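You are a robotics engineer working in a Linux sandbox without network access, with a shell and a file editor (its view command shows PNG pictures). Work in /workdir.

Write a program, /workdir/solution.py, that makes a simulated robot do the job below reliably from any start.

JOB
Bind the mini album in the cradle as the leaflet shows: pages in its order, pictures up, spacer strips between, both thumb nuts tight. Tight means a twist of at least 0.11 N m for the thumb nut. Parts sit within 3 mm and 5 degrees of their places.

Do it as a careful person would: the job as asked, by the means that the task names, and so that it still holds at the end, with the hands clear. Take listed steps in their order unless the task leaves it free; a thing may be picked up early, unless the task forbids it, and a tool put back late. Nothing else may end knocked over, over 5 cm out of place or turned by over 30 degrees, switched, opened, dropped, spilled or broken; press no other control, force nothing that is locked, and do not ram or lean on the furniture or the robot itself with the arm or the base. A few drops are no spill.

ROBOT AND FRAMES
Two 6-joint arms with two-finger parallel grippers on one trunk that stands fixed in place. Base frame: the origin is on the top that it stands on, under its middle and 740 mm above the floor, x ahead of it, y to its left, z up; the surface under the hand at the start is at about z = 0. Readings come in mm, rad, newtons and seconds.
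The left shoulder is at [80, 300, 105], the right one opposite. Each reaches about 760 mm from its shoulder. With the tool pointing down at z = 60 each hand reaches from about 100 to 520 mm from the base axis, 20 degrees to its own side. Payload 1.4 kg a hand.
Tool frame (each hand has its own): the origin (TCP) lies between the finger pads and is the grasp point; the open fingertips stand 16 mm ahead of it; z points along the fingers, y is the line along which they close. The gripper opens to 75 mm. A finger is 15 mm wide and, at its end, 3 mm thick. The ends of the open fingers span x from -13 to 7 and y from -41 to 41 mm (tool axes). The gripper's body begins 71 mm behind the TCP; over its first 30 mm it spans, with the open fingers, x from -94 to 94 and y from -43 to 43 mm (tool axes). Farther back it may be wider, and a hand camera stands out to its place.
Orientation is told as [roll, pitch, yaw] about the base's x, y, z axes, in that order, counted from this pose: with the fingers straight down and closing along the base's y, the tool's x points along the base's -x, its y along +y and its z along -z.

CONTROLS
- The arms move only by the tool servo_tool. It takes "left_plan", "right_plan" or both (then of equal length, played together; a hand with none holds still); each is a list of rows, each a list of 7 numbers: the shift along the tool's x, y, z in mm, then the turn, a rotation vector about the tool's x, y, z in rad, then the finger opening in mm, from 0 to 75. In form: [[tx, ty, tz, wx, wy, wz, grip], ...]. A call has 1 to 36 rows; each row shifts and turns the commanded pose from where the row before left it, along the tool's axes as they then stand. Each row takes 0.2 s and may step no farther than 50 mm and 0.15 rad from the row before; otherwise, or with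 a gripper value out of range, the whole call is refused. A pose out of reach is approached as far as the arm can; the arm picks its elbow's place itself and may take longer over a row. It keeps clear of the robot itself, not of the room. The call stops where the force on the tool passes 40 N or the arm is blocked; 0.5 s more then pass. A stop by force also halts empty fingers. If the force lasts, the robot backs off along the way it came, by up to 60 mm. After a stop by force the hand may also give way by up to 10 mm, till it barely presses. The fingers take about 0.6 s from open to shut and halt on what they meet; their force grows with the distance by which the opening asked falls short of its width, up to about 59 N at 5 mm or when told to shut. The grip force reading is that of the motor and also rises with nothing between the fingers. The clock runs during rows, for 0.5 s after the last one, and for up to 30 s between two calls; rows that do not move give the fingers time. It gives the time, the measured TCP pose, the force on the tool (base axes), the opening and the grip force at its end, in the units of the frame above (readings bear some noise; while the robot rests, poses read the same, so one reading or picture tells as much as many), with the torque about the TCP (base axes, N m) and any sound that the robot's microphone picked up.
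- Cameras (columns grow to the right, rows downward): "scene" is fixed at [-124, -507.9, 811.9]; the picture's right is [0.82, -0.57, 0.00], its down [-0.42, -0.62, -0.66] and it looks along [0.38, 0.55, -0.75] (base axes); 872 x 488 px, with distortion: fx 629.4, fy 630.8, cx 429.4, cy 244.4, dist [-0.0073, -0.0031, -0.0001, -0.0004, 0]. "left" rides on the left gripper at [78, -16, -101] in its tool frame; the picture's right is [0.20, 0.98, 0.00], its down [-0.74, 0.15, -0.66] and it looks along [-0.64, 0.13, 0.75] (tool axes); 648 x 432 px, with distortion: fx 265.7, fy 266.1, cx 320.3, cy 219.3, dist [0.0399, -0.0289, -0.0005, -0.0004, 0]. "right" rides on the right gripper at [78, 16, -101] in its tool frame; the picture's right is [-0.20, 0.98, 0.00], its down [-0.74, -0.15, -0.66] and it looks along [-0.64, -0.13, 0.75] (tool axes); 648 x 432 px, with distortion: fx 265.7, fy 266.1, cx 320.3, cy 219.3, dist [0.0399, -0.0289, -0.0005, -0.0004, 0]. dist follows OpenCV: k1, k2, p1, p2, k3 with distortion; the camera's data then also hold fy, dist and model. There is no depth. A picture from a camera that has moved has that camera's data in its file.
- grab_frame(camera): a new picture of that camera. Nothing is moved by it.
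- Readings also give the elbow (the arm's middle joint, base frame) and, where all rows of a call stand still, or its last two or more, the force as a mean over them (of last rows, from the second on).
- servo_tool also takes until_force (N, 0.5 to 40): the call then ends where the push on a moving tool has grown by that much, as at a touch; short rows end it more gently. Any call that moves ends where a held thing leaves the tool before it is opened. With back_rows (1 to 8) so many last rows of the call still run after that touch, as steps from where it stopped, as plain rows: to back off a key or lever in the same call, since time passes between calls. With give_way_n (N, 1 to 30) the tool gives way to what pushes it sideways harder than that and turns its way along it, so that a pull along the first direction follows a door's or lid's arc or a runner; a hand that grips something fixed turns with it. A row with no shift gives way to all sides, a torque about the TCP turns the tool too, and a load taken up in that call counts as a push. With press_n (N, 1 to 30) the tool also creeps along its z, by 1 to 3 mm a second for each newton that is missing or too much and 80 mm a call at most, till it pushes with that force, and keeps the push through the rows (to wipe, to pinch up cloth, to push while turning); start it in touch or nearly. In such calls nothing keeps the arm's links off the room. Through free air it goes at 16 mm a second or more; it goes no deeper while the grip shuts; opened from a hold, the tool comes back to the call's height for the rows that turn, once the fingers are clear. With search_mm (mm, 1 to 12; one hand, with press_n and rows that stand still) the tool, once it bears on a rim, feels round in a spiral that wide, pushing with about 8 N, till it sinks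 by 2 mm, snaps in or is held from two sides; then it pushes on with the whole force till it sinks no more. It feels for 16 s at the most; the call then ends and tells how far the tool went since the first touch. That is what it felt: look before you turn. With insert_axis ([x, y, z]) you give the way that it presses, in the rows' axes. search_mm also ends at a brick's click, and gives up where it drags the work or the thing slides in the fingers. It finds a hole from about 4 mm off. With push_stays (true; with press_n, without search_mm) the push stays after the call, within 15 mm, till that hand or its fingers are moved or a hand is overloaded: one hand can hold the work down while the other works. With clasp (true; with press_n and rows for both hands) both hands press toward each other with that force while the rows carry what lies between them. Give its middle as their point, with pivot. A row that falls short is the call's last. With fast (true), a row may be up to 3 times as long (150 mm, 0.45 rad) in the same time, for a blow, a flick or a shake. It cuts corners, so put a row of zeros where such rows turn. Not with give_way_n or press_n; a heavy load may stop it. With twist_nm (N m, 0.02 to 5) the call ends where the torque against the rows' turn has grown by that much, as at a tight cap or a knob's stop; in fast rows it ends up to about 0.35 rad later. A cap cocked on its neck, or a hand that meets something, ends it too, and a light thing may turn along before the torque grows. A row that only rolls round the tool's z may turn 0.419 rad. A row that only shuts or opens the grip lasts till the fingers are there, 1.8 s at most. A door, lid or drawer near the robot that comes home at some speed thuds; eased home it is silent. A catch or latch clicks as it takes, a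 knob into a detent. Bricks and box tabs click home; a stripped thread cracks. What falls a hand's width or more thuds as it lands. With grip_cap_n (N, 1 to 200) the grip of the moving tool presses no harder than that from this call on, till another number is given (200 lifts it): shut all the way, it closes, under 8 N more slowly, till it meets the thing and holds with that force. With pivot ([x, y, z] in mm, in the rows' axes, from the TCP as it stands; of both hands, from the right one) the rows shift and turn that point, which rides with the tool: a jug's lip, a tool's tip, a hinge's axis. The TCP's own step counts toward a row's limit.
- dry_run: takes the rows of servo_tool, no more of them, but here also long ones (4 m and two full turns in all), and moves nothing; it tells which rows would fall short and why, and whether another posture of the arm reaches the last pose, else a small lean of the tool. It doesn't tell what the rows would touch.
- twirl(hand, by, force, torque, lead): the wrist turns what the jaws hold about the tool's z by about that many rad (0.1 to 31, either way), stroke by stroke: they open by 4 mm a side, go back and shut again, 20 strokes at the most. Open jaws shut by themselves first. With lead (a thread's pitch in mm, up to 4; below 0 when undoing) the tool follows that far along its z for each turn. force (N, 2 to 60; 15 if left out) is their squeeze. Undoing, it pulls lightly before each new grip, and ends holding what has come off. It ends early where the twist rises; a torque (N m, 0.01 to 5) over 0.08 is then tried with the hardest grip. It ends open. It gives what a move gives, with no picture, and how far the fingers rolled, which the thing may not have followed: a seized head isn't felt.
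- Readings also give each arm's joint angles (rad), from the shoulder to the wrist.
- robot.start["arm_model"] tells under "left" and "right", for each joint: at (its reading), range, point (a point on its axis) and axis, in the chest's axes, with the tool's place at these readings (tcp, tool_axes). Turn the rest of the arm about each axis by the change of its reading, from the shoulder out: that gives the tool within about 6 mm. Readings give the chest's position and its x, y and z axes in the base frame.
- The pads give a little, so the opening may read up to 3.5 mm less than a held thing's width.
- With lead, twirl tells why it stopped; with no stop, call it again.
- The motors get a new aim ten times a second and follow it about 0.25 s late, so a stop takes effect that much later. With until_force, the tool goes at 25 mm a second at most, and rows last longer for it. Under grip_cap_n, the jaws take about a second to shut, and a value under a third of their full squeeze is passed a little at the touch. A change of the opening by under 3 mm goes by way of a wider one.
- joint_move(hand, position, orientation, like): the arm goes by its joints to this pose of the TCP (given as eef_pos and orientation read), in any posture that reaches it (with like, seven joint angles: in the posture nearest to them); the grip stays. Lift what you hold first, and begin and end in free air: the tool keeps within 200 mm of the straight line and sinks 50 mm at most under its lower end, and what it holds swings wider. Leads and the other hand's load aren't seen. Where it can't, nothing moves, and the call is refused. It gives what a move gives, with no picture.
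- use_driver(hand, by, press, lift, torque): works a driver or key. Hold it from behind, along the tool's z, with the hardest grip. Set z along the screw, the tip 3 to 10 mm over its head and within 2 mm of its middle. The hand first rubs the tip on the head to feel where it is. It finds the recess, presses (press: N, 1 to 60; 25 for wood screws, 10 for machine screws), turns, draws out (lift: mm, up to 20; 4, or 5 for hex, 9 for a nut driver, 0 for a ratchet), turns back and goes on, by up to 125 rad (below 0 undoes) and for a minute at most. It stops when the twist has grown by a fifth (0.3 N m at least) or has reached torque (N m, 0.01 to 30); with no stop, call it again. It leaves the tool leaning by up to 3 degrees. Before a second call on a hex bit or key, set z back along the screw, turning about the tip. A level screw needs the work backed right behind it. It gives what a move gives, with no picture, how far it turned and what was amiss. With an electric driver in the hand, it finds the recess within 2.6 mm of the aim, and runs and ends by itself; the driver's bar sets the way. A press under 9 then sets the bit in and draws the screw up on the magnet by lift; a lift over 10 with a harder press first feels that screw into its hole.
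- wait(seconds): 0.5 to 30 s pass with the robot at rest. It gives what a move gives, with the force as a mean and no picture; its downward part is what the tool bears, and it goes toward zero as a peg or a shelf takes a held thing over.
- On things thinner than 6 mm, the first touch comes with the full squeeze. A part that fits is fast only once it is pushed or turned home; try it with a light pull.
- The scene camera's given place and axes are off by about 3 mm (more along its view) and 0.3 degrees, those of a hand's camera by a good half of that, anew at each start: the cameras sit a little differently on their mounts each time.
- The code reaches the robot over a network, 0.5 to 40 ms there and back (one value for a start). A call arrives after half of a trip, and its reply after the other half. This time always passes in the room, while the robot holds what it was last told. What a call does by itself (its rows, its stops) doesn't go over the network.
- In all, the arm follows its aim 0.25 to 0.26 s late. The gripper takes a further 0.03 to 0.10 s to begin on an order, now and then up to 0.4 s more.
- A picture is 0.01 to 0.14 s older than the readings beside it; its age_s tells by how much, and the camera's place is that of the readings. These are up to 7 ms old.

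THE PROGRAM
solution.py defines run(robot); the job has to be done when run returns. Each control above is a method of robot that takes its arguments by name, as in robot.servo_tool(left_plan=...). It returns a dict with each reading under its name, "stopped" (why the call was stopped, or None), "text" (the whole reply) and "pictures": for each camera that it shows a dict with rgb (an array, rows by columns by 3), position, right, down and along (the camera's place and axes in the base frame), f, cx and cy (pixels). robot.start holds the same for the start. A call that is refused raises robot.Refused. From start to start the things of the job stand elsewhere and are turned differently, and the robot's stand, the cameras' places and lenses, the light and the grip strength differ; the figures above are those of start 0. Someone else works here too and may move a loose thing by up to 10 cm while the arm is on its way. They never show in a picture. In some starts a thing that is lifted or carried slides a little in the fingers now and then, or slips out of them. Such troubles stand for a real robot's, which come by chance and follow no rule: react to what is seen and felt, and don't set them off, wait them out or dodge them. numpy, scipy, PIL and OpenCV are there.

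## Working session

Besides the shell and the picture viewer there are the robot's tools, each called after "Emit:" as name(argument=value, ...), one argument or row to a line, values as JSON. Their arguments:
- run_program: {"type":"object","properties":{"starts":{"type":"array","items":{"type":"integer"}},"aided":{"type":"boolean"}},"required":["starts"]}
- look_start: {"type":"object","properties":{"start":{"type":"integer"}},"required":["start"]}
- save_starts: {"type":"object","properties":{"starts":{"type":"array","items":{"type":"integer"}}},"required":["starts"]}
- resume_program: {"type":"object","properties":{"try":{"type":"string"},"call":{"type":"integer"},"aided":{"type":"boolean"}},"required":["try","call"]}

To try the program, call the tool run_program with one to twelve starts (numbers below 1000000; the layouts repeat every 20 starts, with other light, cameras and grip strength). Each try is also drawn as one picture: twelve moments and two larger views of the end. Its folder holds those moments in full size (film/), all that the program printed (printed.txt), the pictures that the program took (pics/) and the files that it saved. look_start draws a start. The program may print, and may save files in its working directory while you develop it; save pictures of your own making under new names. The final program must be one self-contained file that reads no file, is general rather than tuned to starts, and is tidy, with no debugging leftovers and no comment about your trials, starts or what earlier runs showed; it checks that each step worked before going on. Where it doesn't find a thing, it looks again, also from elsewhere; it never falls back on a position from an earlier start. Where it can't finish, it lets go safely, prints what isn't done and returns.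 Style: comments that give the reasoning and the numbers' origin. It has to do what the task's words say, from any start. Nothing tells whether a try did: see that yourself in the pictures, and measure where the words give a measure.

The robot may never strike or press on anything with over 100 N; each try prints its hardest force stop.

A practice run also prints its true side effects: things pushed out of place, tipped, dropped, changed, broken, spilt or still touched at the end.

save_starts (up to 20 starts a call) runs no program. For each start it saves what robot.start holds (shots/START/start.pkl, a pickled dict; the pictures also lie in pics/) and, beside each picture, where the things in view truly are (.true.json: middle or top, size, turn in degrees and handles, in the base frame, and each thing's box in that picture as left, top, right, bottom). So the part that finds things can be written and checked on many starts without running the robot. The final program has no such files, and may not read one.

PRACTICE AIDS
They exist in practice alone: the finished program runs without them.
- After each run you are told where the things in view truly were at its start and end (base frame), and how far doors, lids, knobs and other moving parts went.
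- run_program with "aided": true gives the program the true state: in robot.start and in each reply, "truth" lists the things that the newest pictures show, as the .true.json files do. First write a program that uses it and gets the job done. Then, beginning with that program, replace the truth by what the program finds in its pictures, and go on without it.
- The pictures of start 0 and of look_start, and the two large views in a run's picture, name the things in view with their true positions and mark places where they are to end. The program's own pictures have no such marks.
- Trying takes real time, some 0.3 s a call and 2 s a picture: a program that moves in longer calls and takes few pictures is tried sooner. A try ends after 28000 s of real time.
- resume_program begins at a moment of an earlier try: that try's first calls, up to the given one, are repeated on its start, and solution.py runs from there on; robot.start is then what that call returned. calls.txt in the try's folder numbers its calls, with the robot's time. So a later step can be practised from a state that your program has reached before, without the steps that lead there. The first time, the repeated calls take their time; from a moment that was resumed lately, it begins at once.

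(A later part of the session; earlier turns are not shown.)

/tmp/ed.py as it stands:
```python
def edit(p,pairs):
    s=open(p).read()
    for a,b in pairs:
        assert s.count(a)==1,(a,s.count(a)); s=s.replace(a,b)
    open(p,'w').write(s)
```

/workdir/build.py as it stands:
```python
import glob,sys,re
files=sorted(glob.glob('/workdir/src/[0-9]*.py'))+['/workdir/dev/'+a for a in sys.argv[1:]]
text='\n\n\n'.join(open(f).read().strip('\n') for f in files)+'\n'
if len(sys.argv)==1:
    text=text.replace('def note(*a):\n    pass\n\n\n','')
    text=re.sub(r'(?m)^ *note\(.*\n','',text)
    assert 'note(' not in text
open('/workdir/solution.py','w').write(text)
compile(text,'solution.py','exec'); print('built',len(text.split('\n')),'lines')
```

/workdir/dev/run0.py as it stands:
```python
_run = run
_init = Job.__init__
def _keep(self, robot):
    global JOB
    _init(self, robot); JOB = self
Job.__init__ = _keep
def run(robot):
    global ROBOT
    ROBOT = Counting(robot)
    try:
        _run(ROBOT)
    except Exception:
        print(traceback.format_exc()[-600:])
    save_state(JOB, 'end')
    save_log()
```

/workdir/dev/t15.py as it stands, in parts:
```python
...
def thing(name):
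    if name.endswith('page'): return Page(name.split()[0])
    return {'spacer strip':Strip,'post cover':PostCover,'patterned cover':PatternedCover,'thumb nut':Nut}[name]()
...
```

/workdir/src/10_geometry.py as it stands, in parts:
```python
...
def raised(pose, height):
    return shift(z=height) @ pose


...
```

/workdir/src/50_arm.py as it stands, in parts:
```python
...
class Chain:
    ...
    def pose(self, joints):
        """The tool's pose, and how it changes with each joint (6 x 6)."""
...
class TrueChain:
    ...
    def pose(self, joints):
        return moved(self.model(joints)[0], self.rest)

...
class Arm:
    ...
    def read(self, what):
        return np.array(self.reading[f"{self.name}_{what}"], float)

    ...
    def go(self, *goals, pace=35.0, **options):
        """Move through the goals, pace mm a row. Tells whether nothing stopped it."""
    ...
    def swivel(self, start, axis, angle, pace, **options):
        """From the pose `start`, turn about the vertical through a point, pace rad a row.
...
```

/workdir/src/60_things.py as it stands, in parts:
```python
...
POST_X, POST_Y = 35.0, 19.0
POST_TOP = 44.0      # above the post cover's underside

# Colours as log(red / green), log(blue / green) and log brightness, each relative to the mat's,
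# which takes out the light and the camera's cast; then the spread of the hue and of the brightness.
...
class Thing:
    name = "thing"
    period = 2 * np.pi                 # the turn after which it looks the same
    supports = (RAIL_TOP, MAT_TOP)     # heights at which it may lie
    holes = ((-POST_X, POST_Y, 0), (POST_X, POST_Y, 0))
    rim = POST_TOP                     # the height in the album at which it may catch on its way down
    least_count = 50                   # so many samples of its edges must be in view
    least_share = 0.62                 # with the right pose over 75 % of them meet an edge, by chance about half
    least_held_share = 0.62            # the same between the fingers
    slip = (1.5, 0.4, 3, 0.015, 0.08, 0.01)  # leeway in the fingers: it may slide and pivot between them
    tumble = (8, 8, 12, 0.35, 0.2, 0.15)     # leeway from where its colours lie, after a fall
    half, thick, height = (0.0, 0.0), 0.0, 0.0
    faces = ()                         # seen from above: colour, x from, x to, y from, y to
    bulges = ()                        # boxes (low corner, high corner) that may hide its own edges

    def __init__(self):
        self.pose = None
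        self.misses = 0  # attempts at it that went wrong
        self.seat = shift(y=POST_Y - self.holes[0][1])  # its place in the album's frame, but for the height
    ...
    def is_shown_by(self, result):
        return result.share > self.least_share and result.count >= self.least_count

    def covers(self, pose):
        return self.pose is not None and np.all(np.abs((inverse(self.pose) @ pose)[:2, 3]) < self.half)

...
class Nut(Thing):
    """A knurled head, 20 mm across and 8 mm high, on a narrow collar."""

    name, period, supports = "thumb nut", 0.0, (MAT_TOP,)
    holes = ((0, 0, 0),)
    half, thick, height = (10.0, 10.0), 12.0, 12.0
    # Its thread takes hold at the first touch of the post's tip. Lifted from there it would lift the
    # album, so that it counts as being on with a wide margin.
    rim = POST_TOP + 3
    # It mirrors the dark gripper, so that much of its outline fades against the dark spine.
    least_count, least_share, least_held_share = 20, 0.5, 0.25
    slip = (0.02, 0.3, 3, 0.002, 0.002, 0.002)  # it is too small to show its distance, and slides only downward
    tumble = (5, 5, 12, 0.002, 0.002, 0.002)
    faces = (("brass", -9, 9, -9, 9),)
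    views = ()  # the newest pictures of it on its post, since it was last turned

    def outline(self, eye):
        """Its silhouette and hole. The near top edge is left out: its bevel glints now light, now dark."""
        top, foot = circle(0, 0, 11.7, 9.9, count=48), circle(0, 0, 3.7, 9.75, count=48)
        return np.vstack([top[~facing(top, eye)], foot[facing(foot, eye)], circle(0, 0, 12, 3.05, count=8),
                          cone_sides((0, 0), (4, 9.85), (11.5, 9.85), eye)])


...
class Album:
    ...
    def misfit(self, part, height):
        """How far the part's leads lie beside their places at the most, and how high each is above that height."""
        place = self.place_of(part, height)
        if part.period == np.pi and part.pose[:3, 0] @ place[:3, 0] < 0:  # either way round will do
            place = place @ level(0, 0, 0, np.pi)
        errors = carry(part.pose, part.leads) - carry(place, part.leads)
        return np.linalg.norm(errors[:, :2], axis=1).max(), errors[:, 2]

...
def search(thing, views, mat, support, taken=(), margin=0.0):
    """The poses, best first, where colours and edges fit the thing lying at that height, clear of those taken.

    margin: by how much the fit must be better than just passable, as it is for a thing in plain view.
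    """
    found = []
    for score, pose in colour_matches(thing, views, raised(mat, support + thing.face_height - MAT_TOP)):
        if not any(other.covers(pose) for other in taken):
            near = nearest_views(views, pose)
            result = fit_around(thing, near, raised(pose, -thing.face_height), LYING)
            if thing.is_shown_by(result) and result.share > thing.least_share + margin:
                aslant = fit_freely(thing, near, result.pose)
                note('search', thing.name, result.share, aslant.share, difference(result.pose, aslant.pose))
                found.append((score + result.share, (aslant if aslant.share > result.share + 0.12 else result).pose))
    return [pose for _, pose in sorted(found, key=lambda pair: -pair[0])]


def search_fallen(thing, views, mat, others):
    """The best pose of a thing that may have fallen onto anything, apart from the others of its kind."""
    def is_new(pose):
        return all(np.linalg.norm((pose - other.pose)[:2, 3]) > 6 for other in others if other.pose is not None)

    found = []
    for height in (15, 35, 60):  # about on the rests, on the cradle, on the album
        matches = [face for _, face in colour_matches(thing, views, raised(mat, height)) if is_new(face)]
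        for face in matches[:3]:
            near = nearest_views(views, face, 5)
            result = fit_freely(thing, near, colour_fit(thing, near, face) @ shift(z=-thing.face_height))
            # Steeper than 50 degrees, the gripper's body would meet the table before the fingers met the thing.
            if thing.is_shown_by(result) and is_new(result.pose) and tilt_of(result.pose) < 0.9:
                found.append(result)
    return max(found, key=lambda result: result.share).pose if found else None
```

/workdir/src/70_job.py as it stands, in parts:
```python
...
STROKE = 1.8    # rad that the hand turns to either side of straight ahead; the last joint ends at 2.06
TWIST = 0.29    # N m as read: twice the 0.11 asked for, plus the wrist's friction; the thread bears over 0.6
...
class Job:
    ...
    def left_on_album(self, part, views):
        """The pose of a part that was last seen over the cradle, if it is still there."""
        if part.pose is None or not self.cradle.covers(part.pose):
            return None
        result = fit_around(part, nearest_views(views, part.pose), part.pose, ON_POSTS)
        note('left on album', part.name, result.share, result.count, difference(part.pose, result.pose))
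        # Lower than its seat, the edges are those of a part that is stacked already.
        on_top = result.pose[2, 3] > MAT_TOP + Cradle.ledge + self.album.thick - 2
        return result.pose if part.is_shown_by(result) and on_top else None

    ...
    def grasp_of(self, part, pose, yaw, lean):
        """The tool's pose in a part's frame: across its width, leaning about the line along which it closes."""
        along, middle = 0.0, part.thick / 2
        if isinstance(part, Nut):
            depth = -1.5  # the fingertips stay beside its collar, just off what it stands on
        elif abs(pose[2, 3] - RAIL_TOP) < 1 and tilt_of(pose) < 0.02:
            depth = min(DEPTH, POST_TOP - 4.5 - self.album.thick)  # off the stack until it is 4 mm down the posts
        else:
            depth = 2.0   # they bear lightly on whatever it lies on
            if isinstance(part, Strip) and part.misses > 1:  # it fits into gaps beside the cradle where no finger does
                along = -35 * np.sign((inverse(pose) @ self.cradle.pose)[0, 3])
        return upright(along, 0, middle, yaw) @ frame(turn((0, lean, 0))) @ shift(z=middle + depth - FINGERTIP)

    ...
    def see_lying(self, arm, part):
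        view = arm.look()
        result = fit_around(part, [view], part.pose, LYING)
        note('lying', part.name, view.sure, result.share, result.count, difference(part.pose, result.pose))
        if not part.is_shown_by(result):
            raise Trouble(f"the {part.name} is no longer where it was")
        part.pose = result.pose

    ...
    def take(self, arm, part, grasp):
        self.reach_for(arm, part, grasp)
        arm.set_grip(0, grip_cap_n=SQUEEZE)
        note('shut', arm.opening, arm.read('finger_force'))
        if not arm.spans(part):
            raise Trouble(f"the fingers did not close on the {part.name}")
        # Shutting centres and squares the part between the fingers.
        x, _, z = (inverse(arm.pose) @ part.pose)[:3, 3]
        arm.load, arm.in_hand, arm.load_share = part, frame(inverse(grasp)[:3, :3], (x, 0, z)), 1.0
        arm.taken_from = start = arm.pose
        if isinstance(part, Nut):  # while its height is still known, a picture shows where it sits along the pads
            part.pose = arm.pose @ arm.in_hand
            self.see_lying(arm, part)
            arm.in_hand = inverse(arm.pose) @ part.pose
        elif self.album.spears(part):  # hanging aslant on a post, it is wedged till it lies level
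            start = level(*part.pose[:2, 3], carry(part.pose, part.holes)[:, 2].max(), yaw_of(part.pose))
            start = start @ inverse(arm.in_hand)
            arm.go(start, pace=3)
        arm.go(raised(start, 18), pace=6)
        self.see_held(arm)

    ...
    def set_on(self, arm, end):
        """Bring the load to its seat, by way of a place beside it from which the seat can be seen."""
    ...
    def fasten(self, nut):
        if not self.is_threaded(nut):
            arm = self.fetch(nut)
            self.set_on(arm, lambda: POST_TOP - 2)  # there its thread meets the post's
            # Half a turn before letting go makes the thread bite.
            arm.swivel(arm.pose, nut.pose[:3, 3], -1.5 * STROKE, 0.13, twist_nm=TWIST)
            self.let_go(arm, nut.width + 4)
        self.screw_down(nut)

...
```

```bash
cd /workdir; for d in runs/049_start1{60,61,62,63,64,66,68,69} runs/048_start{72,99}; do echo $d; awk '/STATE .* thumb nut/{f=1} f' $d/notes.txt | grep -A3 " lower " | grep -v "^--" | cut -d' ' -f4- | cut -c1-130 | grep -v "^turned" | awk '!(/^nut True 2/)' | head -8; done
```

```text
runs/049_start160
lower 0.60 [42.59] False
nut True 1 1.00 66 [-36.41 17.57 42.59] [-34.23 17.87 81.34]
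true ([249.0, 55.0, 79.0], -31.0, 0, [73.0, 85.0])
lower 0.34 [41.88] False
nut True 1 0.91 66 [34.57 18.43 41.91] [35.75 21.46 81.14]
true ([249.0, -15.0, 79.0], -86.0, 0, [73.0, 85.0])
runs/049_start161
lower 0.43 [43.04] False
lower 0.14 [41.62] False
nut True 1 0.97 66 [-34.95 19.33 41.71] [-34.98 18.74 80.94]
true ([217.0, 92.0, 79.0], -22.0, 0, [73.0, 85.0])
lower 0.81 [42.18] False
nut True 1 0.92 66 [33.74 19.64 42.24] [32.89 18.05 80.41]
true ([285.0, 81.0, 79.0], -30.0, 0, [73.0, 85.0])
runs/049_start162
lower 0.30 [42.11] False
nut True 1 0.97 66 [34.61 17.52 42.13] [35.05 20.16 81.13]
true ([249.0, -116.0, 79.0], -116.0, 0, [73.0, 85.0])
lower 0.25 [42.29] False
nut True 1 0.98 66 [-34.68 17.72 42.35] [-34.4 19.86 81.74]
true ([249.0, -45.0, 79.0], -79.0, 0, [73.0, 85.0])
runs/049_start163
lower 0.55 [42.37] False
nut True 1 0.92 66 [34.11 17.95 42.37] [34.13 21.19 81.44]
true ([299.0, -14.0, 79.0], 3.0, 0, [73.0, 85.0])
lower 0.59 [41.96] False
nut True 1 0.97 66 [-35.32 17.81 41.97] [-33.79 17.66 81.31]
true ([299.0, 55.0, 79.0], -29.0, 0, [73.0, 85.0])
runs/049_start164
lower 0.43 [42.69] False
nut True 1 0.95 66 [-35.16 17.68 42.69] [-35.45 20.25 82.41]
true ([299.0, 105.0, 79.0], -30.0, 0, [73.0, 85.0])
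lower 0.54 [42.5] False
nut True 1 0.94 66 [34.89 18.13 42.48] [36.22 18.6 81.45]
true ([299.0, 35.0, 79.0], 174.0, 0, [73.0, 85.0])
runs/049_start166
lower 0.32 [42.45] False
nut True 1 0.95 66 [-35.18 17.76 42.48] [-33.93 17.7 81.39]
true ([249.0, 55.0, 79.0], 74.0, 0, [73.0, 85.0])
lower 0.18 [41.97] False
nut True 1 0.94 66 [35.04 19.35 42.04] [35.37 21.21 81.56]
true ([249.0, -15.0, 79.0], -31.0, 0, [73.0, 85.0])
runs/049_start168
lower 0.78 [41.94] False
nut True 1 1.00 66 [-35.24 18.18 42.02] [-35.38 19.09 81.75]
true ([299.0, 105.0, 79.0], -20.0, 0, [73.0, 85.0])
lower 0.40 [43.01] False
lower 0.34 [41.95] False
nut True 1 1.00 66 [34.29 19.08 41.98] [36.04 18.45 81.56]
true ([299.0, 35.0, 79.0], -30.0, 0, [73.0, 85.0])
runs/049_start169
lower 0.32 [42.26] False
nut True 1 0.98 66 [34.92 18.03 42.3 ] [35.19 19.3 82.71]
true ([249.0, -65.0, 79.0], -1.0, 0, [73.0, 85.0])
lower 0.38 [43.35] False
lower 0.16 [41.72] False
nut True 1 0.94 66 [-35.37 18.25 41.73] [-34.17 17.98 81.99]
true ([249.0, 6.0, 79.0], 7.0, 0, [73.0, 85.0])
runs/048_start72
lower 0.72 [43.73] False
lower 0.67 [41.65] False
nut True 1 0.92 66 [-34.73 19.57 41.75] [-35.21 18.1 80.97]
true ([212.0, 37.0, 80.0], -24.0, 0, [74.0, 86.0])
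lower 0.08 [42.04] False
nut True 1 0.91 66 [33.95 19.1 42.09] [34.48 17.78 81.36]
true ([279.0, 18.0, 79.0], -31.0, 0, [73.0, 85.0])
runs/048_start99
lower 0.42 [42.96] False
nut True 1 0.98 66 [-36.44 19.15 42.93] [-35.36 16.69 81.81]
true ([194.0, 59.0, 79.0], 10.0, 0, [73.0, 85.0])
lower 1.02 [43.02] False
lower 0.29 [41.57] False
nut True 1 1.00 66 [34.09 19.61 41.59] [34.11 17.32 78.76]
true ([264.0, 54.0, 79.0], -24.0, 0, [73.0, 85.0])
```

```bash
cd /workdir; python - <<'E'
import glob,re,numpy as np
L={'lying':[], 'shut':[], 'nut1':[], 'nut2':[], 'search':[], 'left':[]}
for f in sorted(glob.glob('runs/04[3-9]_start*/notes.txt')):
    if '049_start167' in f: continue
    prev=''
    for l in open(f):
        w=l.split()[3:]
        if w[:3]==['lying','thumb','nut']: L['shut' if prev.startswith('shut') else 'lying'].append((float(w[4]),int(w[5]),f[5:17],l.split()[0]))
        if w[:1]==['nut']: L['nut'+w[2]].append((float(w[3]),int(w[4]),f[5:17],l.split()[0]))
        if w[:3]==['search','thumb','nut']: L['search'].append((float(w[3]),0,f[5:17],l.split()[0]))
        if w[:5]==['left','on','album','thumb','nut']: L['left'].append((float(w[5]),int(w[6]),f[5:17],l.split()[0]))
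        prev=' '.join(w)
for k,v in L.items(): print(k,len(v),sorted(v)[:14],'\n')
E
```

```text
lying 320 [(0.25, 55, '047_start73/', '#145'), (0.33, 66, '048_start79/', '#213'), (0.42, 66, '048_start66/', '#158'), (0.46, 52, '046_start37/', '#143'), (0.55, 66, '046_start37/', '#142'), (0.66, 62, '048_start79/', '#222'), (0.7, 57, '048_start67/', '#199'), (0.71, 62, '047_start61/', '#196'), (0.73, 63, '047_start61/', '#195'), (0.75, 55, '048_start79/', '#165'), (0.75, 61, '048_start79/', '#204'), (0.76, 54, '048_start72/', '#149'), (0.76, 58, '047_start64/', '#203'), (0.76, 59, '048_start81/', '#141')] 

shut 90 [(0.61, 28, '049_start165', '#169'), (0.66, 29, '046_start25/', '#195'), (0.71, 28, '046_start46/', '#150'), (0.72, 29, '048_start79/', '#224'), (0.72, 29, '049_start169', '#182'), (0.73, 30, '048_start72/', '#150'), (0.75, 28, '046_start43/', '#174'), (0.75, 28, '047_start61/', '#197'), (0.75, 28, '049_start163', '#187'), (0.76, 29, '046_start35/', '#193'), (0.76, 29, '048_start60/', '#147'), (0.76, 29, '048_start95/', '#148'), (0.78, 27, '049_start169', '#141'), (0.79, 28, '047_start69/', '#146')] 

nut1 1154 [(0.33, 66, '049_start165', '#175'), (0.73, 66, '048_start95/', '#240'), (0.74, 66, '048_start60/', '#238'), (0.74, 66, '048_start79/', '#275'), (0.74, 66, '049_start171', '#215'), (0.74, 66, '049_start171', '#217'), (0.76, 66, '048_start95/', '#186'), (0.76, 66, '049_start165', '#222'), (0.76, 66, '049_start165', '#278'), (0.76, 66, '049_start166', '#178'), (0.77, 66, '048_start66/', '#240'), (0.77, 66, '048_start79/', '#185'), (0.77, 66, '049_start170', '#233'), (0.77, 66, '049_start171', '#194')] 

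nut2 2306 [(0.61, 132, '046_start37/', '#238'), (0.61, 132, '046_start43/', '#268'), (0.61, 132, '046_start46/', '#163'), (0.62, 132, '046_start43/', '#267'), (0.63, 132, '046_start25/', '#213'), (0.63, 132, '046_start42/', '#190'), (0.63, 132, '046_start43/', '#265'), (0.63, 132, '046_start43/', '#266'), (0.64, 132, '046_start37/', '#236'), (0.64, 132, '046_start42/', '#189'), (0.65, 132, '046_start36/', '#187'), (0.65, 132, '046_start37/', '#163'), (0.66, 132, '046_start37/', '#237'), (0.67, 132, '046_start38/', '#170')] 

search 136 [(0.86, 0, '046_start38/', '#20'), (0.89, 0, '047_start79/', '#158'), (0.9, 0, '046_start37/', '#149'), (0.9, 0, '046_start38/', '#20'), (0.9, 0, '048_start79/', '#8'), (0.91, 0, '046_start38/', '#8'), (0.91, 0, '047_start64/', '#8'), (0.91, 0, '047_start79/', '#202'), (0.92, 0, '047_start60/', '#8'), (0.92, 0, '047_start79/', '#8'), (0.92, 0, '049_start162', '#8'), (0.93, 0, '046_start37/', '#149'), (0.93, 0, '048_start79/', '#212'), (0.94, 0, '046_start51/', '#8')] 

left 2 [(0.39, 149, '049_start165', '#181'), (0.93, 153, '046_start36/', '#196')] 
```

```bash
cd /workdir; cp -r src dev/keep/src_049; cat /tmp/ed.py; python - <<'E'
exec(open('/tmp/ed.py').read())
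edit('src/60_things.py', [
("""    least_held_share = 0.62            # the same between the fingers
""","""    least_held_share = 0.62            # the same between the fingers
    least_sought_share = 0.62          # the same where it is sought anew
"""),
("""    def covers(self, pose):
""","""    def is_found_by(self, result):
        return self.is_shown_by(result) and result.share > self.least_sought_share

    def covers(self, pose):
"""),
("""    least_count, least_share, least_held_share = 20, 0.5, 0.25
""","""    least_count, least_share, least_held_share = 20, 0.5, 0.25
    least_sought_share = 0.78  # in plain view it reaches 85 % standing, and up to 70 % lying on its side
"""),
("if thing.is_shown_by(result) and result.share > thing.least_share + margin:","if thing.is_found_by(result) and result.share > thing.least_share + margin:"),
("if thing.is_shown_by(result) and is_new(result.pose)","if thing.is_found_by(result) and is_new(result.pose)"),
("""POST_TOP = 44.0      # above the post cover's underside
""","""POST_TOP = 44.0      # above the post cover's underside
THREAD_TOP = 41.5    # a nut comes down this far before it has to be turned
"""),
])
edit('src/70_job.py', [
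("return result.pose if part.is_shown_by(result) and on_top else None","return result.pose if part.is_found_by(result) and on_top else None"),
("depth = -1.5  # the fingertips","depth = -2.0  # the fingertips"),
("""        if isinstance(part, Nut):  # while its height is still known, a picture shows where it sits along the pads
            part.pose = arm.pose @ arm.in_hand
            self.see_lying(arm, part)
""","""        if isinstance(part, Nut):
            # Shutting may jolt it up by 4 mm. Pressed back onto the ground it has a known height,
            # so that a picture shows where it sits along the pads.
            part.pose = start @ arm.in_hand
            arm.go(raised(start, -7), pace=3)
            self.see_lying(arm, part)
"""),
("""            self.set_on(arm, lambda: POST_TOP - 2)  # there its thread meets the post's
            # Half a turn before letting go makes the thread bite.
            arm.swivel(arm.pose, nut.pose[:3, 3], -1.5 * STROKE, 0.13, twist_nm=TWIST)
""","""            self.set_on(arm, lambda: THREAD_TOP - 4)  # it is pressed on, should it sit higher in the fingers than seen
            nut.pose = raised(nut.pose, -self.album.misfit(nut, THREAD_TOP)[1].mean())
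            # Half a turn under a light push makes the thread bite before the fingers let go.
            arm.swivel(raised(arm.pose, -2), nut.pose[:3, 3], -1.5 * STROKE, 0.13, twist_nm=TWIST)
"""),
])
E
python build.py hooks.py run0.py; grep -n "note('lying'" src/70_job.py
```

```text
def edit(p,pairs):
    s=open(p).read()
    for a,b in pairs:
        assert s.count(a)==1,(a,s.count(a)); s=s.replace(a,b)
    open(p,'w').write(s)
built 1984 lines
274:        note('lying', part.name, view.sure, result.share, result.count, difference(part.pose, result.pose))
```

```bash
cd /workdir; sed -i 's/arm.go(raised(start, -7), pace=3)/arm.go(raised(start, -6), pace=3)/' src/70_job.py; python build.py hooks.py run0.py
```

```text
built 1984 lines
```

Emit:
run_program(
  starts=[165,167,172,173,174,175,176,177,178,179,180,181],
  aided=true,
)

```text
start 165: the program ran to its end; ended at 781 s after 616 calls; force stops 0; side effects: none; picture: runs/051_start165/film.png
truly, at the start (base frame, mm): binding cradle middle [280.0, 70.0, 23.0], turned -90.0 degrees; post cover middle [275.0, -245.0, 42.0], turned -90.0 degrees; spacer strip middle [232.0, -95.0, 22.0], turned -89.0 degrees; album page middle [385.0, 231.0, 23.0], turned -87.0 degrees; spacer strip middle [286.0, -95.0, 22.0], turned -92.0 degrees; album page middle [275.0, 381.0, 23.0], turned -89.0 degrees; spacer strip middle [340.0, -95.0, 22.0], turned -90.0 degrees; album page middle [385.0, 381.0, 23.0], turned -91.0 degrees; spacer strip middle [394.0, -95.0, 22.0], turned -88.0 degrees; album page middle [275.0, 231.0, 23.0], turned -93.0 degrees; spacer strip middle [448.0, -95.0, 22.0], turned -91.0 degrees; patterned cover middle [385.0, -245.0, 22.0], turned -92.0 degrees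; thumb nut middle [410.0, 105.0, 14.0], turned 90.0 degrees; thumb nut middle [410.0, 35.0, 14.0], turned 90.0 degrees; drying rest middle [330.0, 235.0, 14.0], turned -90.0 degrees; drying rest middle [330.0, -245.0, 14.0], turned -90.0 degrees
truly, at the end (base frame, mm): binding cradle middle [280.0, 70.0, 23.0], turned -90.0 degrees; post cover middle [280.0, 70.0, 54.0], turned -90.0 degrees; album page middle [280.0, 66.0, 42.0], turned -90.0 degrees; album page middle [280.0, 65.0, 48.0], turned -91.0 degrees; album page middle [280.0, 65.0, 55.0], turned -91.0 degrees; album page middle [279.0, 65.0, 61.0], turned -91.0 degrees; patterned cover middle [280.0, 70.0, 66.0], turned -91.0 degrees; thumb nut middle [299.0, 35.0, 73.0], turned 67.0 degrees; thumb nut middle [299.0, 105.0, 73.0], turned 74.0 degrees; drying rest middle [330.0, 385.0, 14.0], turned -90.0 degrees; drying rest middle [330.0, -245.0, 14.0], turned -90.0 degrees; drying rest middle [330.0, 235.0, 14.0], turned -90.0 degrees; drying rest middle [340.0, -95.0, 14.0], turned -90.0 degrees; napkin middle [258.0, -682.0, 23.0], its own corners [[278.0, -654.0, 2.0], [309.0, -723.0, 20.0], [333.0, -735.0, 47.0], [165.0, -749.0, 0.0]], 27% lying open; project board middle [340.0, 70.0, 4.0], turned -90.0 degrees; napkin middle [43.0, -669.0, 21.0], its own corners [[53.0, -625.0, 0.0], [96.0, -715.0, 7.0], [-23.0, -782.0, 0.0], [-70.0, -616.0, 0.0]], 35% lying open
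The album is bound and both nuts are tight.

start 167: the program ran to its end; ended at 811 s after 665 calls; force stops 0; side effects: none; picture: runs/051_start167/film.png
truly, at the start (base frame, mm): binding cradle middle [280.0, 20.0, 23.0], turned -90.0 degrees; post cover middle [275.0, -295.0, 42.0], turned -90.0 degrees; spacer strip middle [232.0, -145.0, 22.0], turned -89.0 degrees; album page middle [385.0, 181.0, 23.0], turned -87.0 degrees; spacer strip middle [286.0, -145.0, 22.0], turned -92.0 degrees; album page middle [275.0, 331.0, 23.0], turned -89.0 degrees; spacer strip middle [340.0, -145.0, 22.0], turned -90.0 degrees; album page middle [385.0, 331.0, 23.0], turned -91.0 degrees; spacer strip middle [394.0, -145.0, 22.0], turned -88.0 degrees; album page middle [275.0, 181.0, 23.0], turned -93.0 degrees; spacer strip middle [448.0, -145.0, 22.0], turned -91.0 degrees; patterned cover middle [385.0, -295.0, 22.0], turned -92.0 degrees; thumb nut middle [410.0, 55.0, 14.0], turned 90.0 degrees; thumb nut middle [423.0, -20.0, 14.0], turned 135.0 degrees; drying rest middle [330.0, -295.0, 14.0], turned -90.0 degrees; drying rest middle [330.0, 335.0, 14.0], turned -90.0 degrees
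truly, at the end (base frame, mm): binding cradle middle [280.0, 20.0, 23.0], turned -90.0 degrees; post cover middle [280.0, 21.0, 54.0], turned -90.0 degrees; spacer strip middle [300.0, 20.0, 50.0], turned -90.0 degrees; album page middle [281.0, 16.0, 42.0], turned -90.0 degrees; spacer strip middle [300.0, 21.0, 37.0], turned -90.0 degrees; album page middle [280.0, 16.0, 48.0], turned -90.0 degrees; spacer strip middle [300.0, 20.0, 43.0], turned 90.0 degrees; album page middle [281.0, 16.0, 55.0], turned -90.0 degrees; spacer strip middle [300.0, 20.0, 56.0], turned -91.0 degrees; album page middle [281.0, 16.0, 61.0], turned -91.0 degrees; spacer strip middle [300.0, 20.0, 63.0], turned -91.0 degrees; patterned cover middle [281.0, 21.0, 66.0], turned -90.0 degrees; thumb nut middle [299.0, 56.0, 74.0], turned 81.0 degrees; thumb nut middle [299.0, -14.0, 74.0], turned 157.0 degrees; drying rest middle [330.0, 335.0, 14.0], turned -90.0 degrees; drying rest middle [330.0, -295.0, 14.0], turned -90.0 degrees
The album is bound and both nuts are tight.

start 172: the program ran to its end; ended at 342 s after 188 calls; force stops 0; side effects: none; picture: runs/051_start172/film.png
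truly, at the start (base frame, mm): binding cradle middle [240.0, 9.0, 23.0], turned 165.0 degrees; post cover middle [225.0, -295.0, 42.0], turned -90.0 degrees; spacer strip middle [182.0, -145.0, 22.0], turned -89.0 degrees; album page middle [335.0, 181.0, 23.0], turned -87.0 degrees; spacer strip middle [236.0, -145.0, 22.0], turned -92.0 degrees; album page middle [225.0, 331.0, 23.0], turned -89.0 degrees; spacer strip middle [290.0, -145.0, 22.0], turned -90.0 degrees; album page middle [335.0, 331.0, 23.0], turned -91.0 degrees; spacer strip middle [344.0, -145.0, 22.0], turned -88.0 degrees; album page middle [225.0, 181.0, 23.0], turned -93.0 degrees; spacer strip middle [398.0, -145.0, 22.0], turned -91.0 degrees; patterned cover middle [335.0, -295.0, 22.0], turned -92.0 degrees; thumb nut middle [360.0, 55.0, 14.0], turned 90.0 degrees; thumb nut middle [360.0, -15.0, 14.0], turned 90.0 degrees; drying rest middle [280.0, 335.0, 14.0], turned -90.0 degrees; drying rest middle [280.0, -295.0, 14.0], turned -90.0 degrees
truly, at the end (base frame, mm): binding cradle middle [240.0, 9.0, 23.0], turned 165.0 degrees; post cover middle [240.0, 10.0, 54.0], turned -15.0 degrees; spacer strip middle [182.0, -145.0, 22.0], turned -89.0 degrees; album page middle [348.0, 188.0, 23.0], turned -85.0 degrees; spacer strip middle [245.0, 28.0, 37.0], turned -15.0 degrees; album page middle [225.0, 331.0, 23.0], turned -89.0 degrees; spacer strip middle [290.0, -145.0, 22.0], turned -90.0 degrees; album page middle [335.0, 331.0, 23.0], turned -91.0 degrees; spacer strip middle [344.0, -145.0, 22.0], turned -88.0 degrees; album page middle [218.0, 180.0, 23.0], turned -92.0 degrees; spacer strip middle [398.0, -145.0, 22.0], turned -91.0 degrees; patterned cover middle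 [335.0, -295.0, 22.0], turned -92.0 degrees; thumb nut middle [360.0, 55.0, 14.0], turned 90.0 degrees; thumb nut middle [360.0, -15.0, 14.0], turned 90.0 degrees; drying rest middle [280.0, 335.0, 14.0], turned -90.0 degrees; drying rest middle [280.0, -295.0, 14.0], turned -90.0 degrees
Trouble: the red page is not in the fingers as it was.
Trouble: the red page is not in the fingers as it was.
Trouble: the red page is not in the fingers as it was.
Trouble: the red page is not in the fingers as it was.
Trouble: the red page is not in the fingers as it was.
Stopped: 5 attempts at the red page have failed.
Not done: patterned cover, red page, yellow page, green page, blue page, spacer strip, spacer strip, spacer strip, spacer strip, thumb nut, thumb nut.

start 173: the program ran to its end; ended at 741 s after 566 calls; force stops 0; side effects: none; picture: runs/051_start173/film.png
truly, at the start (base frame, mm): binding cradle middle [266.0, 68.0, 23.0], turned -67.0 degrees; post cover middle [275.0, -245.0, 42.0], turned -90.0 degrees; spacer strip middle [232.0, -95.0, 22.0], turned -89.0 degrees; album page middle [385.0, 231.0, 23.0], turned -87.0 degrees; spacer strip middle [286.0, -95.0, 22.0], turned -92.0 degrees; album page middle [275.0, 381.0, 23.0], turned -89.0 degrees; spacer strip middle [340.0, -95.0, 22.0], turned -90.0 degrees; album page middle [385.0, 381.0, 23.0], turned -91.0 degrees; spacer strip middle [394.0, -95.0, 22.0], turned -88.0 degrees; album page middle [275.0, 231.0, 23.0], turned -93.0 degrees; spacer strip middle [448.0, -95.0, 22.0], turned -91.0 degrees; patterned cover middle [385.0, -245.0, 22.0], turned -92.0 degrees; thumb nut middle [410.0, 105.0, 14.0], turned 90.0 degrees; thumb nut middle [421.0, 45.0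, 14.0], turned -172.0 degrees; drying rest middle [330.0, 235.0, 14.0], turned -90.0 degrees; drying rest middle [330.0, -245.0, 14.0], turned -90.0 degrees
truly, at the end (base frame, mm): binding cradle middle [266.0, 68.0, 23.0], turned -67.0 degrees; post cover middle [266.0, 67.0, 54.0], turned -67.0 degrees; album page middle [268.0, 63.0, 42.0], turned -67.0 degrees; album page middle [268.0, 64.0, 48.0], turned -67.0 degrees; album page middle [267.0, 64.0, 55.0], turned -67.0 degrees; album page middle [267.0, 63.0, 61.0], turned -67.0 degrees; patterned cover middle [266.0, 67.0, 66.0], turned -67.0 degrees; thumb nut middle [270.0, 107.0, 74.0], turned 75.0 degrees; thumb nut middle [297.0, 43.0, 74.0], turned -174.0 degrees; drying rest middle [330.0, 385.0, 14.0], turned -90.0 degrees; drying rest middle [330.0, -245.0, 14.0], turned -90.0 degrees; drying rest middle [330.0, 235.0, 14.0], turned -90.0 degrees; drying rest middle [340.0, -95.0, 14.0], turned -90.0 degrees; napkin middle [258.0, -682.0, 23.0], its own corners [[278.0, -654.0, 2.0], [309.0, -723.0, 20.0], [333.0, -735.0, 47.0], [165.0, -749.0, 0.0]], 27% lying open; project board middle [340.0, 70.0, 4.0], turned -90.0 degrees; napkin middle [43.0, -669.0, 21.0], its own corners [[53.0, -625.0, 0.0], [96.0, -715.0, 7.0], [-23.0, -782.0, 0.0], [-70.0, -616.0, 0.0]], 35% lying open
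The album is bound and both nuts are tight.

start 174: the program ran to its end; ended at 814 s after 680 calls; force stops 0; side effects: none; picture: runs/051_start174/film.png
truly, at the start (base frame, mm): binding cradle middle [230.0, 20.0, 23.0], turned -90.0 degrees; post cover middle [225.0, -295.0, 42.0], turned -90.0 degrees; spacer strip middle [182.0, -145.0, 22.0], turned -89.0 degrees; album page middle [335.0, 181.0, 23.0], turned -87.0 degrees; spacer strip middle [236.0, -145.0, 22.0], turned -92.0 degrees; album page middle [225.0, 331.0, 23.0], turned -89.0 degrees; spacer strip middle [290.0, -145.0, 22.0], turned -90.0 degrees; album page middle [335.0, 331.0, 23.0], turned -91.0 degrees; spacer strip middle [344.0, -145.0, 22.0], turned -88.0 degrees; album page middle [225.0, 181.0, 23.0], turned -93.0 degrees; spacer strip middle [398.0, -145.0, 22.0], turned -91.0 degrees; patterned cover middle [335.0, -295.0, 22.0], turned -92.0 degrees; thumb nut middle [360.0, 55.0, 14.0], turned 90.0 degrees; thumb nut middle [342.0, -3.0, 14.0], turned -89.0 degrees; drying rest middle [280.0, -295.0, 14.0], turned -90.0 degrees; drying rest middle [280.0, 335.0, 14.0], turned -90.0 degrees
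truly, at the end (base frame, mm): binding cradle middle [230.0, 20.0, 23.0], turned -90.0 degrees; post cover middle [230.0, 19.0, 54.0], turned -90.0 degrees; album page middle [230.0, 14.0, 42.0], turned -90.0 degrees; album page middle [230.0, 15.0, 48.0], turned -91.0 degrees; album page middle [230.0, 14.0, 55.0], turned -91.0 degrees; album page middle [230.0, 15.0, 61.0], turned -91.0 degrees; patterned cover middle [230.0, 19.0, 66.0], turned -91.0 degrees; thumb nut middle [249.0, 54.0, 74.0], turned 81.0 degrees; thumb nut middle [249.0, -16.0, 74.0], turned -65.0 degrees; drying rest middle [280.0, 335.0, 14.0], turned -90.0 degrees; drying rest middle [280.0, -295.0, 14.0], turned -90.0 degrees; drying rest middle [280.0, 185.0, 14.0], turned -90.0 degrees; drying rest middle [290.0, -145.0, 14.0], turned -90.0 degrees; napkin middle [208.0, -732.0, 23.0], its own corners [[228.0, -704.0, 2.0], [259.0, -773.0, 20.0], [283.0, -785.0, 47.0], [115.0, -799.0, 0.0]], 27% lying open; project board middle [290.0, 20.0, 4.0], turned -90.0 degrees; pen pot middle [595.0, -535.0, 49.0], turned 90.0 degrees
The album is bound and both nuts are tight.

start 175: the program ran to its end; ended at 741 s after 572 calls; force stops 0; side effects: none; picture: runs/051_start175/film.png
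truly, at the start (base frame, mm): binding cradle middle [234.0, 51.0, 23.0], turned 12.0 degrees; post cover middle [225.0, -245.0, 42.0], turned -90.0 degrees; spacer strip middle [182.0, -95.0, 22.0], turned -89.0 degrees; album page middle [335.0, 231.0, 23.0], turned -87.0 degrees; spacer strip middle [236.0, -95.0, 22.0], turned -92.0 degrees; album page middle [225.0, 381.0, 23.0], turned -89.0 degrees; spacer strip middle [290.0, -95.0, 22.0], turned -90.0 degrees; album page middle [335.0, 381.0, 23.0], turned -91.0 degrees; spacer strip middle [344.0, -95.0, 22.0], turned -88.0 degrees; album page middle [225.0, 231.0, 23.0], turned -93.0 degrees; spacer strip middle [398.0, -95.0, 22.0], turned -91.0 degrees; patterned cover middle [335.0, -245.0, 22.0], turned -92.0 degrees; thumb nut middle [360.0, 105.0, 14.0], turned 90.0 degrees; thumb nut middle [360.0, 35.0, 14.0], turned 90.0 degrees; drying rest middle [280.0, -245.0, 14.0], turned -90.0 degrees; drying rest middle [280.0, 235.0, 14.0], turned -90.0 degrees
truly, at the end (base frame, mm): binding cradle middle [234.0, 51.0, 23.0], turned 12.0 degrees; post cover middle [234.0, 51.0, 54.0], turned -168.0 degrees; spacer strip middle [238.0, 32.0, 50.0], turned -169.0 degrees; album page middle [230.0, 50.0, 42.0], turned -169.0 degrees; spacer strip middle [238.0, 32.0, 56.0], turned -169.0 degrees; album page middle [230.0, 50.0, 48.0], turned -169.0 degrees; spacer strip middle [238.0, 32.0, 43.0], turned -169.0 degrees; album page middle [230.0, 50.0, 55.0], turned -169.0 degrees; spacer strip middle [239.0, 33.0, 37.0], turned -168.0 degrees; album page middle [230.0, 50.0, 61.0], turned -168.0 degrees; spacer strip middle [239.0, 32.0, 63.0], turned -169.0 degrees; patterned cover middle [234.0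, 50.0, 66.0], turned -169.0 degrees; thumb nut middle [273.0, 40.0, 74.0], turned 77.0 degrees; thumb nut middle [204.0, 25.0, 74.0], turned 82.0 degrees; drying rest middle [280.0, 385.0, 14.0], turned -90.0 degrees; drying rest middle [280.0, -245.0, 14.0], turned -90.0 degrees
The album is bound and both nuts are tight.

start 176: the program ran to its end; ended at 786 s after 608 calls; force stops 0; side effects: none; picture: runs/051_start176/film.png
truly, at the start (base frame, mm): binding cradle middle [230.0, 20.0, 23.0], turned -90.0 degrees; post cover middle [225.0, -295.0, 42.0], turned -90.0 degrees; spacer strip middle [182.0, -145.0, 22.0], turned -89.0 degrees; album page middle [335.0, 181.0, 23.0], turned -87.0 degrees; spacer strip middle [236.0, -145.0, 22.0], turned -92.0 degrees; album page middle [225.0, 331.0, 23.0], turned -89.0 degrees; spacer strip middle [290.0, -145.0, 22.0], turned -90.0 degrees; album page middle [335.0, 331.0, 23.0], turned -91.0 degrees; spacer strip middle [344.0, -145.0, 22.0], turned -88.0 degrees; album page middle [225.0, 181.0, 23.0], turned -93.0 degrees; spacer strip middle [398.0, -145.0, 22.0], turned -91.0 degrees; patterned cover middle [335.0, -295.0, 22.0], turned -92.0 degrees; thumb nut middle [360.0, 55.0, 14.0], turned 90.0 degrees; thumb nut middle [360.0, -15.0, 14.0], turned 90.0 degrees; drying rest middle [280.0, 335.0, 14.0], turned -90.0 degrees; drying rest middle [280.0, -295.0, 14.0], turned -90.0 degrees
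truly, at the end (base frame, mm): binding cradle middle [230.0, 20.0, 23.0], turned -90.0 degrees; post cover middle [229.0, 20.0, 54.0], turned -90.0 degrees; spacer strip middle [248.0, 19.0, 56.0], turned -90.0 degrees; album page middle [230.0, 15.0, 42.0], turned -90.0 degrees; spacer strip middle [249.0, 19.0, 37.0], turned -90.0 degrees; album page middle [230.0, 15.0, 48.0], turned -90.0 degrees; spacer strip middle [249.0, 20.0, 50.0], turned -90.0 degrees; album page middle [229.0, 15.0, 55.0], turned -90.0 degrees; spacer strip middle [249.0, 19.0, 43.0], turned 90.0 degrees; album page middle [229.0, 15.0, 61.0], turned -90.0 degrees; patterned cover middle [229.0, 19.0, 66.0], turned -90.0 degrees; thumb nut middle [249.0, 55.0, 74.0], turned 66.0 degrees; thumb nut middle [248.0, -15.0, 74.0], turned -16.0 degrees; drying rest middle [280.0, 335.0, 14.0], turned -90.0 degrees; drying rest middle [280.0, -295.0, 14.0], turned -90.0 degrees; drying rest middle [280.0, 185.0, 14.0], turned -90.0 degrees
Trouble: the thumb nut is no longer where it was.
The album is bound and both nuts are tight.

start 177: the program ran to its end; ended at 794 s after 628 calls; force stops 0; side effects: none; picture: runs/051_start177/film.png
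truly, at the start (base frame, mm): binding cradle middle [230.0, 20.0, 23.0], turned -90.0 degrees; post cover middle [225.0, -295.0, 42.0], turned -90.0 degrees; spacer strip middle [182.0, -145.0, 22.0], turned -89.0 degrees; album page middle [335.0, 181.0, 23.0], turned -87.0 degrees; spacer strip middle [236.0, -145.0, 22.0], turned -92.0 degrees; album page middle [225.0, 331.0, 23.0], turned -89.0 degrees; spacer strip middle [290.0, -145.0, 22.0], turned -90.0 degrees; album page middle [335.0, 331.0, 23.0], turned -91.0 degrees; spacer strip middle [344.0, -145.0, 22.0], turned -88.0 degrees; album page middle [225.0, 181.0, 23.0], turned -93.0 degrees; spacer strip middle [398.0, -145.0, 22.0], turned -91.0 degrees; patterned cover middle [335.0, -295.0, 22.0], turned -92.0 degrees; thumb nut middle [368.0, 65.0, 14.0], turned -97.0 degrees; thumb nut middle [372.0, 3.0, 14.0], turned -136.0 degrees; drying rest middle [280.0, 335.0, 14.0], turned -90.0 degrees; drying rest middle [280.0, -295.0, 14.0], turned -90.0 degrees
truly, at the end (base frame, mm): binding cradle middle [230.0, 20.0, 23.0], turned -90.0 degrees; post cover middle [230.0, 20.0, 54.0], turned -90.0 degrees; album page middle [230.0, 15.0, 42.0], turned -90.0 degrees; spacer strip middle [249.0, 20.0, 37.0], turned -90.0 degrees; album page middle [230.0, 16.0, 48.0], turned -90.0 degrees; spacer strip middle [249.0, 20.0, 43.0], turned -90.0 degrees; album page middle [230.0, 14.0, 55.0], turned -90.0 degrees; spacer strip middle [249.0, 19.0, 50.0], turned -90.0 degrees; album page middle [229.0, 15.0, 61.0], turned -90.0 degrees; patterned cover middle [230.0, 20.0, 66.0], turned -91.0 degrees; thumb nut middle [249.0, 55.0, 74.0], turned -123.0 degrees; thumb nut middle [248.0, -15.0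, 74.0], turned -123.0 degrees; drying rest middle [280.0, 335.0, 14.0], turned -90.0 degrees; drying rest middle [280.0, -295.0, 14.0], turned -90.0 degrees; drying rest middle [280.0, 185.0, 14.0], turned -90.0 degrees; drying rest middle [290.0, -145.0, 14.0], turned -90.0 degrees
The album is bound and both nuts are tight.

start 178: the program ran to its end; ended at 796 s after 627 calls; force stops 0; side effects: none; picture: runs/051_start178/film.png
truly, at the start (base frame, mm): binding cradle middle [230.0, 20.0, 23.0], turned -90.0 degrees; post cover middle [225.0, -295.0, 42.0], turned -90.0 degrees; spacer strip middle [182.0, -145.0, 22.0], turned -89.0 degrees; album page middle [335.0, 181.0, 23.0], turned -87.0 degrees; spacer strip middle [236.0, -145.0, 22.0], turned -92.0 degrees; album page middle [225.0, 331.0, 23.0], turned -89.0 degrees; spacer strip middle [290.0, -145.0, 22.0], turned -90.0 degrees; album page middle [335.0, 331.0, 23.0], turned -91.0 degrees; spacer strip middle [344.0, -145.0, 22.0], turned -88.0 degrees; album page middle [225.0, 181.0, 23.0], turned -93.0 degrees; spacer strip middle [398.0, -145.0, 22.0], turned -91.0 degrees; patterned cover middle [335.0, -295.0, 22.0], turned -92.0 degrees; thumb nut middle [360.0, 55.0, 14.0], turned 90.0 degrees; thumb nut middle [360.0, -15.0, 14.0], turned 90.0 degrees; drying rest middle [280.0, -295.0, 14.0], turned -90.0 degrees; drying rest middle [280.0, 335.0, 14.0], turned -90.0 degrees
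truly, at the end (base frame, mm): binding cradle middle [230.0, 20.0, 23.0], turned -90.0 degrees; post cover middle [230.0, 21.0, 54.0], turned -90.0 degrees; album page middle [231.0, 16.0, 42.0], turned -90.0 degrees; album page middle [231.0, 16.0, 48.0], turned -90.0 degrees; album page middle [231.0, 16.0, 55.0], turned -90.0 degrees; album page middle [231.0, 17.0, 61.0], turned -90.0 degrees; patterned cover middle [231.0, 21.0, 66.0], turned -90.0 degrees; thumb nut middle [249.0, 56.0, 73.0], turned 66.0 degrees; thumb nut middle [249.0, -14.0, 73.0], turned 101.0 degrees; drying rest middle [280.0, 335.0, 14.0], turned -90.0 degrees; drying rest middle [280.0, -295.0, 14.0], turned -90.0 degrees; drying rest middle [280.0, 185.0, 14.0], turned -90.0 degrees; drying rest middle [290.0, -145.0, 14.0], turned -90.0 degrees; napkin middle [208.0, -732.0, 23.0], its own corners [[228.0, -704.0, 2.0], [259.0, -773.0, 20.0], [283.0, -785.0, 47.0], [115.0, -799.0, 0.0]], 27% lying open; project board middle [290.0, 20.0, 4.0], turned -90.0 degrees; pen pot middle [595.0, -535.0, 49.0], turned 90.0 degrees
The album is bound and both nuts are tight.

start 179: the program ran to its end; ended at 766 s after 592 calls; force stops 0; side effects: none; picture: runs/051_start179/film.png
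truly, at the start (base frame, mm): binding cradle middle [228.0, 38.0, 23.0], turned -4.0 degrees; post cover middle [225.0, -295.0, 42.0], turned -90.0 degrees; spacer strip middle [182.0, -145.0, 22.0], turned -89.0 degrees; album page middle [335.0, 181.0, 23.0], turned -87.0 degrees; spacer strip middle [236.0, -145.0, 22.0], turned -92.0 degrees; album page middle [225.0, 331.0, 23.0], turned -89.0 degrees; spacer strip middle [290.0, -145.0, 22.0], turned -90.0 degrees; album page middle [335.0, 331.0, 23.0], turned -91.0 degrees; spacer strip middle [344.0, -145.0, 22.0], turned -88.0 degrees; album page middle [225.0, 181.0, 23.0], turned -93.0 degrees; spacer strip middle [398.0, -145.0, 22.0], turned -91.0 degrees; patterned cover middle [335.0, -295.0, 22.0], turned -92.0 degrees; thumb nut middle [345.0, 71.0, 14.0], turned 131.0 degrees; thumb nut middle [360.0, -15.0, 14.0], turned 90.0 degrees; drying rest middle [280.0, -295.0, 14.0], turned -90.0 degrees; drying rest middle [280.0, 335.0, 14.0], turned -90.0 degrees
truly, at the end (base frame, mm): binding cradle middle [228.0, 38.0, 23.0], turned -4.0 degrees; post cover middle [229.0, 38.0, 54.0], turned -4.0 degrees; spacer strip middle [230.0, 57.0, 56.0], turned 176.0 degrees; album page middle [233.0, 38.0, 42.0], turned -4.0 degrees; spacer strip middle [231.0, 57.0, 37.0], turned 176.0 degrees; album page middle [234.0, 38.0, 48.0], turned -4.0 degrees; spacer strip middle [230.0, 57.0, 43.0], turned 177.0 degrees; album page middle [234.0, 38.0, 55.0], turned -4.0 degrees; spacer strip middle [230.0, 57.0, 50.0], turned -4.0 degrees; album page middle [234.0, 38.0, 61.0], turned -4.0 degrees; patterned cover middle [229.0, 38.0, 66.0], turned -4.0 degrees; thumb nut middle [265.0, 54.0, 74.0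], turned 112.0 degrees; thumb nut middle [195.0, 59.0, 74.0], turned 77.0 degrees; drying rest middle [280.0, 335.0, 14.0], turned -90.0 degrees; drying rest middle [280.0, -295.0, 14.0], turned -90.0 degrees; drying rest middle [280.0, 185.0, 14.0], turned -90.0 degrees
The album is bound and both nuts are tight.

start 180: the program ran to its end; ended at 772 s after 620 calls; force stops 0; side effects: none; picture: runs/051_start180/film.png
truly, at the start (base frame, mm): binding cradle middle [230.0, 20.0, 23.0], turned -90.0 degrees; post cover middle [225.0, -295.0, 42.0], turned -90.0 degrees; spacer strip middle [182.0, -145.0, 22.0], turned -89.0 degrees; album page middle [335.0, 181.0, 23.0], turned -87.0 degrees; spacer strip middle [236.0, -145.0, 22.0], turned -92.0 degrees; album page middle [225.0, 331.0, 23.0], turned -89.0 degrees; spacer strip middle [290.0, -145.0, 22.0], turned -90.0 degrees; album page middle [335.0, 331.0, 23.0], turned -91.0 degrees; spacer strip middle [344.0, -145.0, 22.0], turned -88.0 degrees; album page middle [225.0, 181.0, 23.0], turned -93.0 degrees; spacer strip middle [398.0, -145.0, 22.0], turned -91.0 degrees; patterned cover middle [335.0, -295.0, 22.0], turned -92.0 degrees; thumb nut middle [360.0, 55.0, 14.0], turned 90.0 degrees; thumb nut middle [351.0, -30.0, 14.0], turned -4.0 degrees; drying rest middle [280.0, 335.0, 14.0], turned -90.0 degrees; drying rest middle [280.0, -295.0, 14.0], turned -90.0 degrees
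truly, at the end (base frame, mm): binding cradle middle [230.0, 20.0, 23.0], turned -90.0 degrees; post cover middle [230.0, 20.0, 54.0], turned -90.0 degrees; album page middle [230.0, 15.0, 42.0], turned -90.0 degrees; album page middle [230.0, 15.0, 48.0], turned -90.0 degrees; album page middle [230.0, 15.0, 55.0], turned -90.0 degrees; album page middle [230.0, 15.0, 61.0], turned -90.0 degrees; patterned cover middle [231.0, 19.0, 66.0], turned -90.0 degrees; thumb nut middle [249.0, 55.0, 74.0], turned 76.0 degrees; thumb nut middle [249.0, -15.0, 74.0], turned 25.0 degrees; drying rest middle [280.0, 335.0, 14.0], turned -90.0 degrees; drying rest middle [280.0, -295.0, 14.0], turned -90.0 degrees; drying rest middle [280.0, 185.0, 14.0], turned -90.0 degrees; drying rest middle [290.0, -145.0, 14.0], turned -90.0 degrees; napkin middle [208.0, -732.0, 23.0], its own corners [[228.0, -704.0, 2.0], [259.0, -773.0, 20.0], [283.0, -785.0, 47.0], [115.0, -799.0, 0.0]], 27% lying open; project board middle [290.0, 20.0, 4.0], turned -90.0 degrees; pen pot middle [595.0, -535.0, 49.0], turned 90.0 degrees
The album is bound and both nuts are tight.

start 181: the program ran to its end; ended at 793 s after 609 calls; force stops 0; side effects: none; picture: runs/051_start181/film.png
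truly, at the start (base frame, mm): binding cradle middle [248.0, 68.0, 23.0], turned 171.0 degrees; post cover middle [225.0, -245.0, 42.0], turned -90.0 degrees; spacer strip middle [182.0, -95.0, 22.0], turned -89.0 degrees; album page middle [335.0, 231.0, 23.0], turned -87.0 degrees; spacer strip middle [236.0, -95.0, 22.0], turned -92.0 degrees; album page middle [225.0, 381.0, 23.0], turned -89.0 degrees; spacer strip middle [290.0, -95.0, 22.0], turned -90.0 degrees; album page middle [335.0, 381.0, 23.0], turned -91.0 degrees; spacer strip middle [344.0, -95.0, 22.0], turned -88.0 degrees; album page middle [225.0, 231.0, 23.0], turned -93.0 degrees; spacer strip middle [398.0, -95.0, 22.0], turned -91.0 degrees; patterned cover middle [335.0, -245.0, 22.0], turned -92.0 degrees; thumb nut middle [360.0, 105.0, 14.0], turned 90.0 degrees; thumb nut middle [360.0, 35.0, 14.0], turned 90.0 degrees; drying rest middle [280.0, -245.0, 14.0], turned -90.0 degrees; drying rest middle [280.0, 235.0, 14.0], turned -90.0 degrees
truly, at the end (base frame, mm): binding cradle middle [248.0, 68.0, 23.0], turned 171.0 degrees; post cover middle [248.0, 67.0, 54.0], turned -9.0 degrees; album page middle [253.0, 67.0, 42.0], turned -9.0 degrees; album page middle [253.0, 67.0, 48.0], turned -9.0 degrees; album page middle [253.0, 67.0, 55.0], turned -9.0 degrees; album page middle [252.0, 67.0, 61.0], turned -8.0 degrees; patterned cover middle [248.0, 67.0, 66.0], turned -9.0 degrees; thumb nut middle [216.0, 91.0, 74.0], turned 68.0 degrees; thumb nut middle [286.0, 81.0, 74.0], turned 79.0 degrees; drying rest middle [280.0, 385.0, 14.0], turned -90.0 degrees; drying rest middle [280.0, -245.0, 14.0], turned -90.0 degrees; drying rest middle [280.0, 235.0, 14.0], turned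 -90.0 degrees; drying rest middle [290.0, -95.0, 14.0], turned -90.0 degrees; napkin middle [208.0, -682.0, 23.0], its own corners [[228.0, -654.0, 2.0], [259.0, -723.0, 20.0], [283.0, -735.0, 47.0], [115.0, -749.0, 0.0]], 27% lying open; project board middle [290.0, 70.0, 4.0], turned -90.0 degrees; pen pot middle [595.0, -485.0, 49.0], turned 90.0 degrees
The album is bound and both nuts are tight.
```

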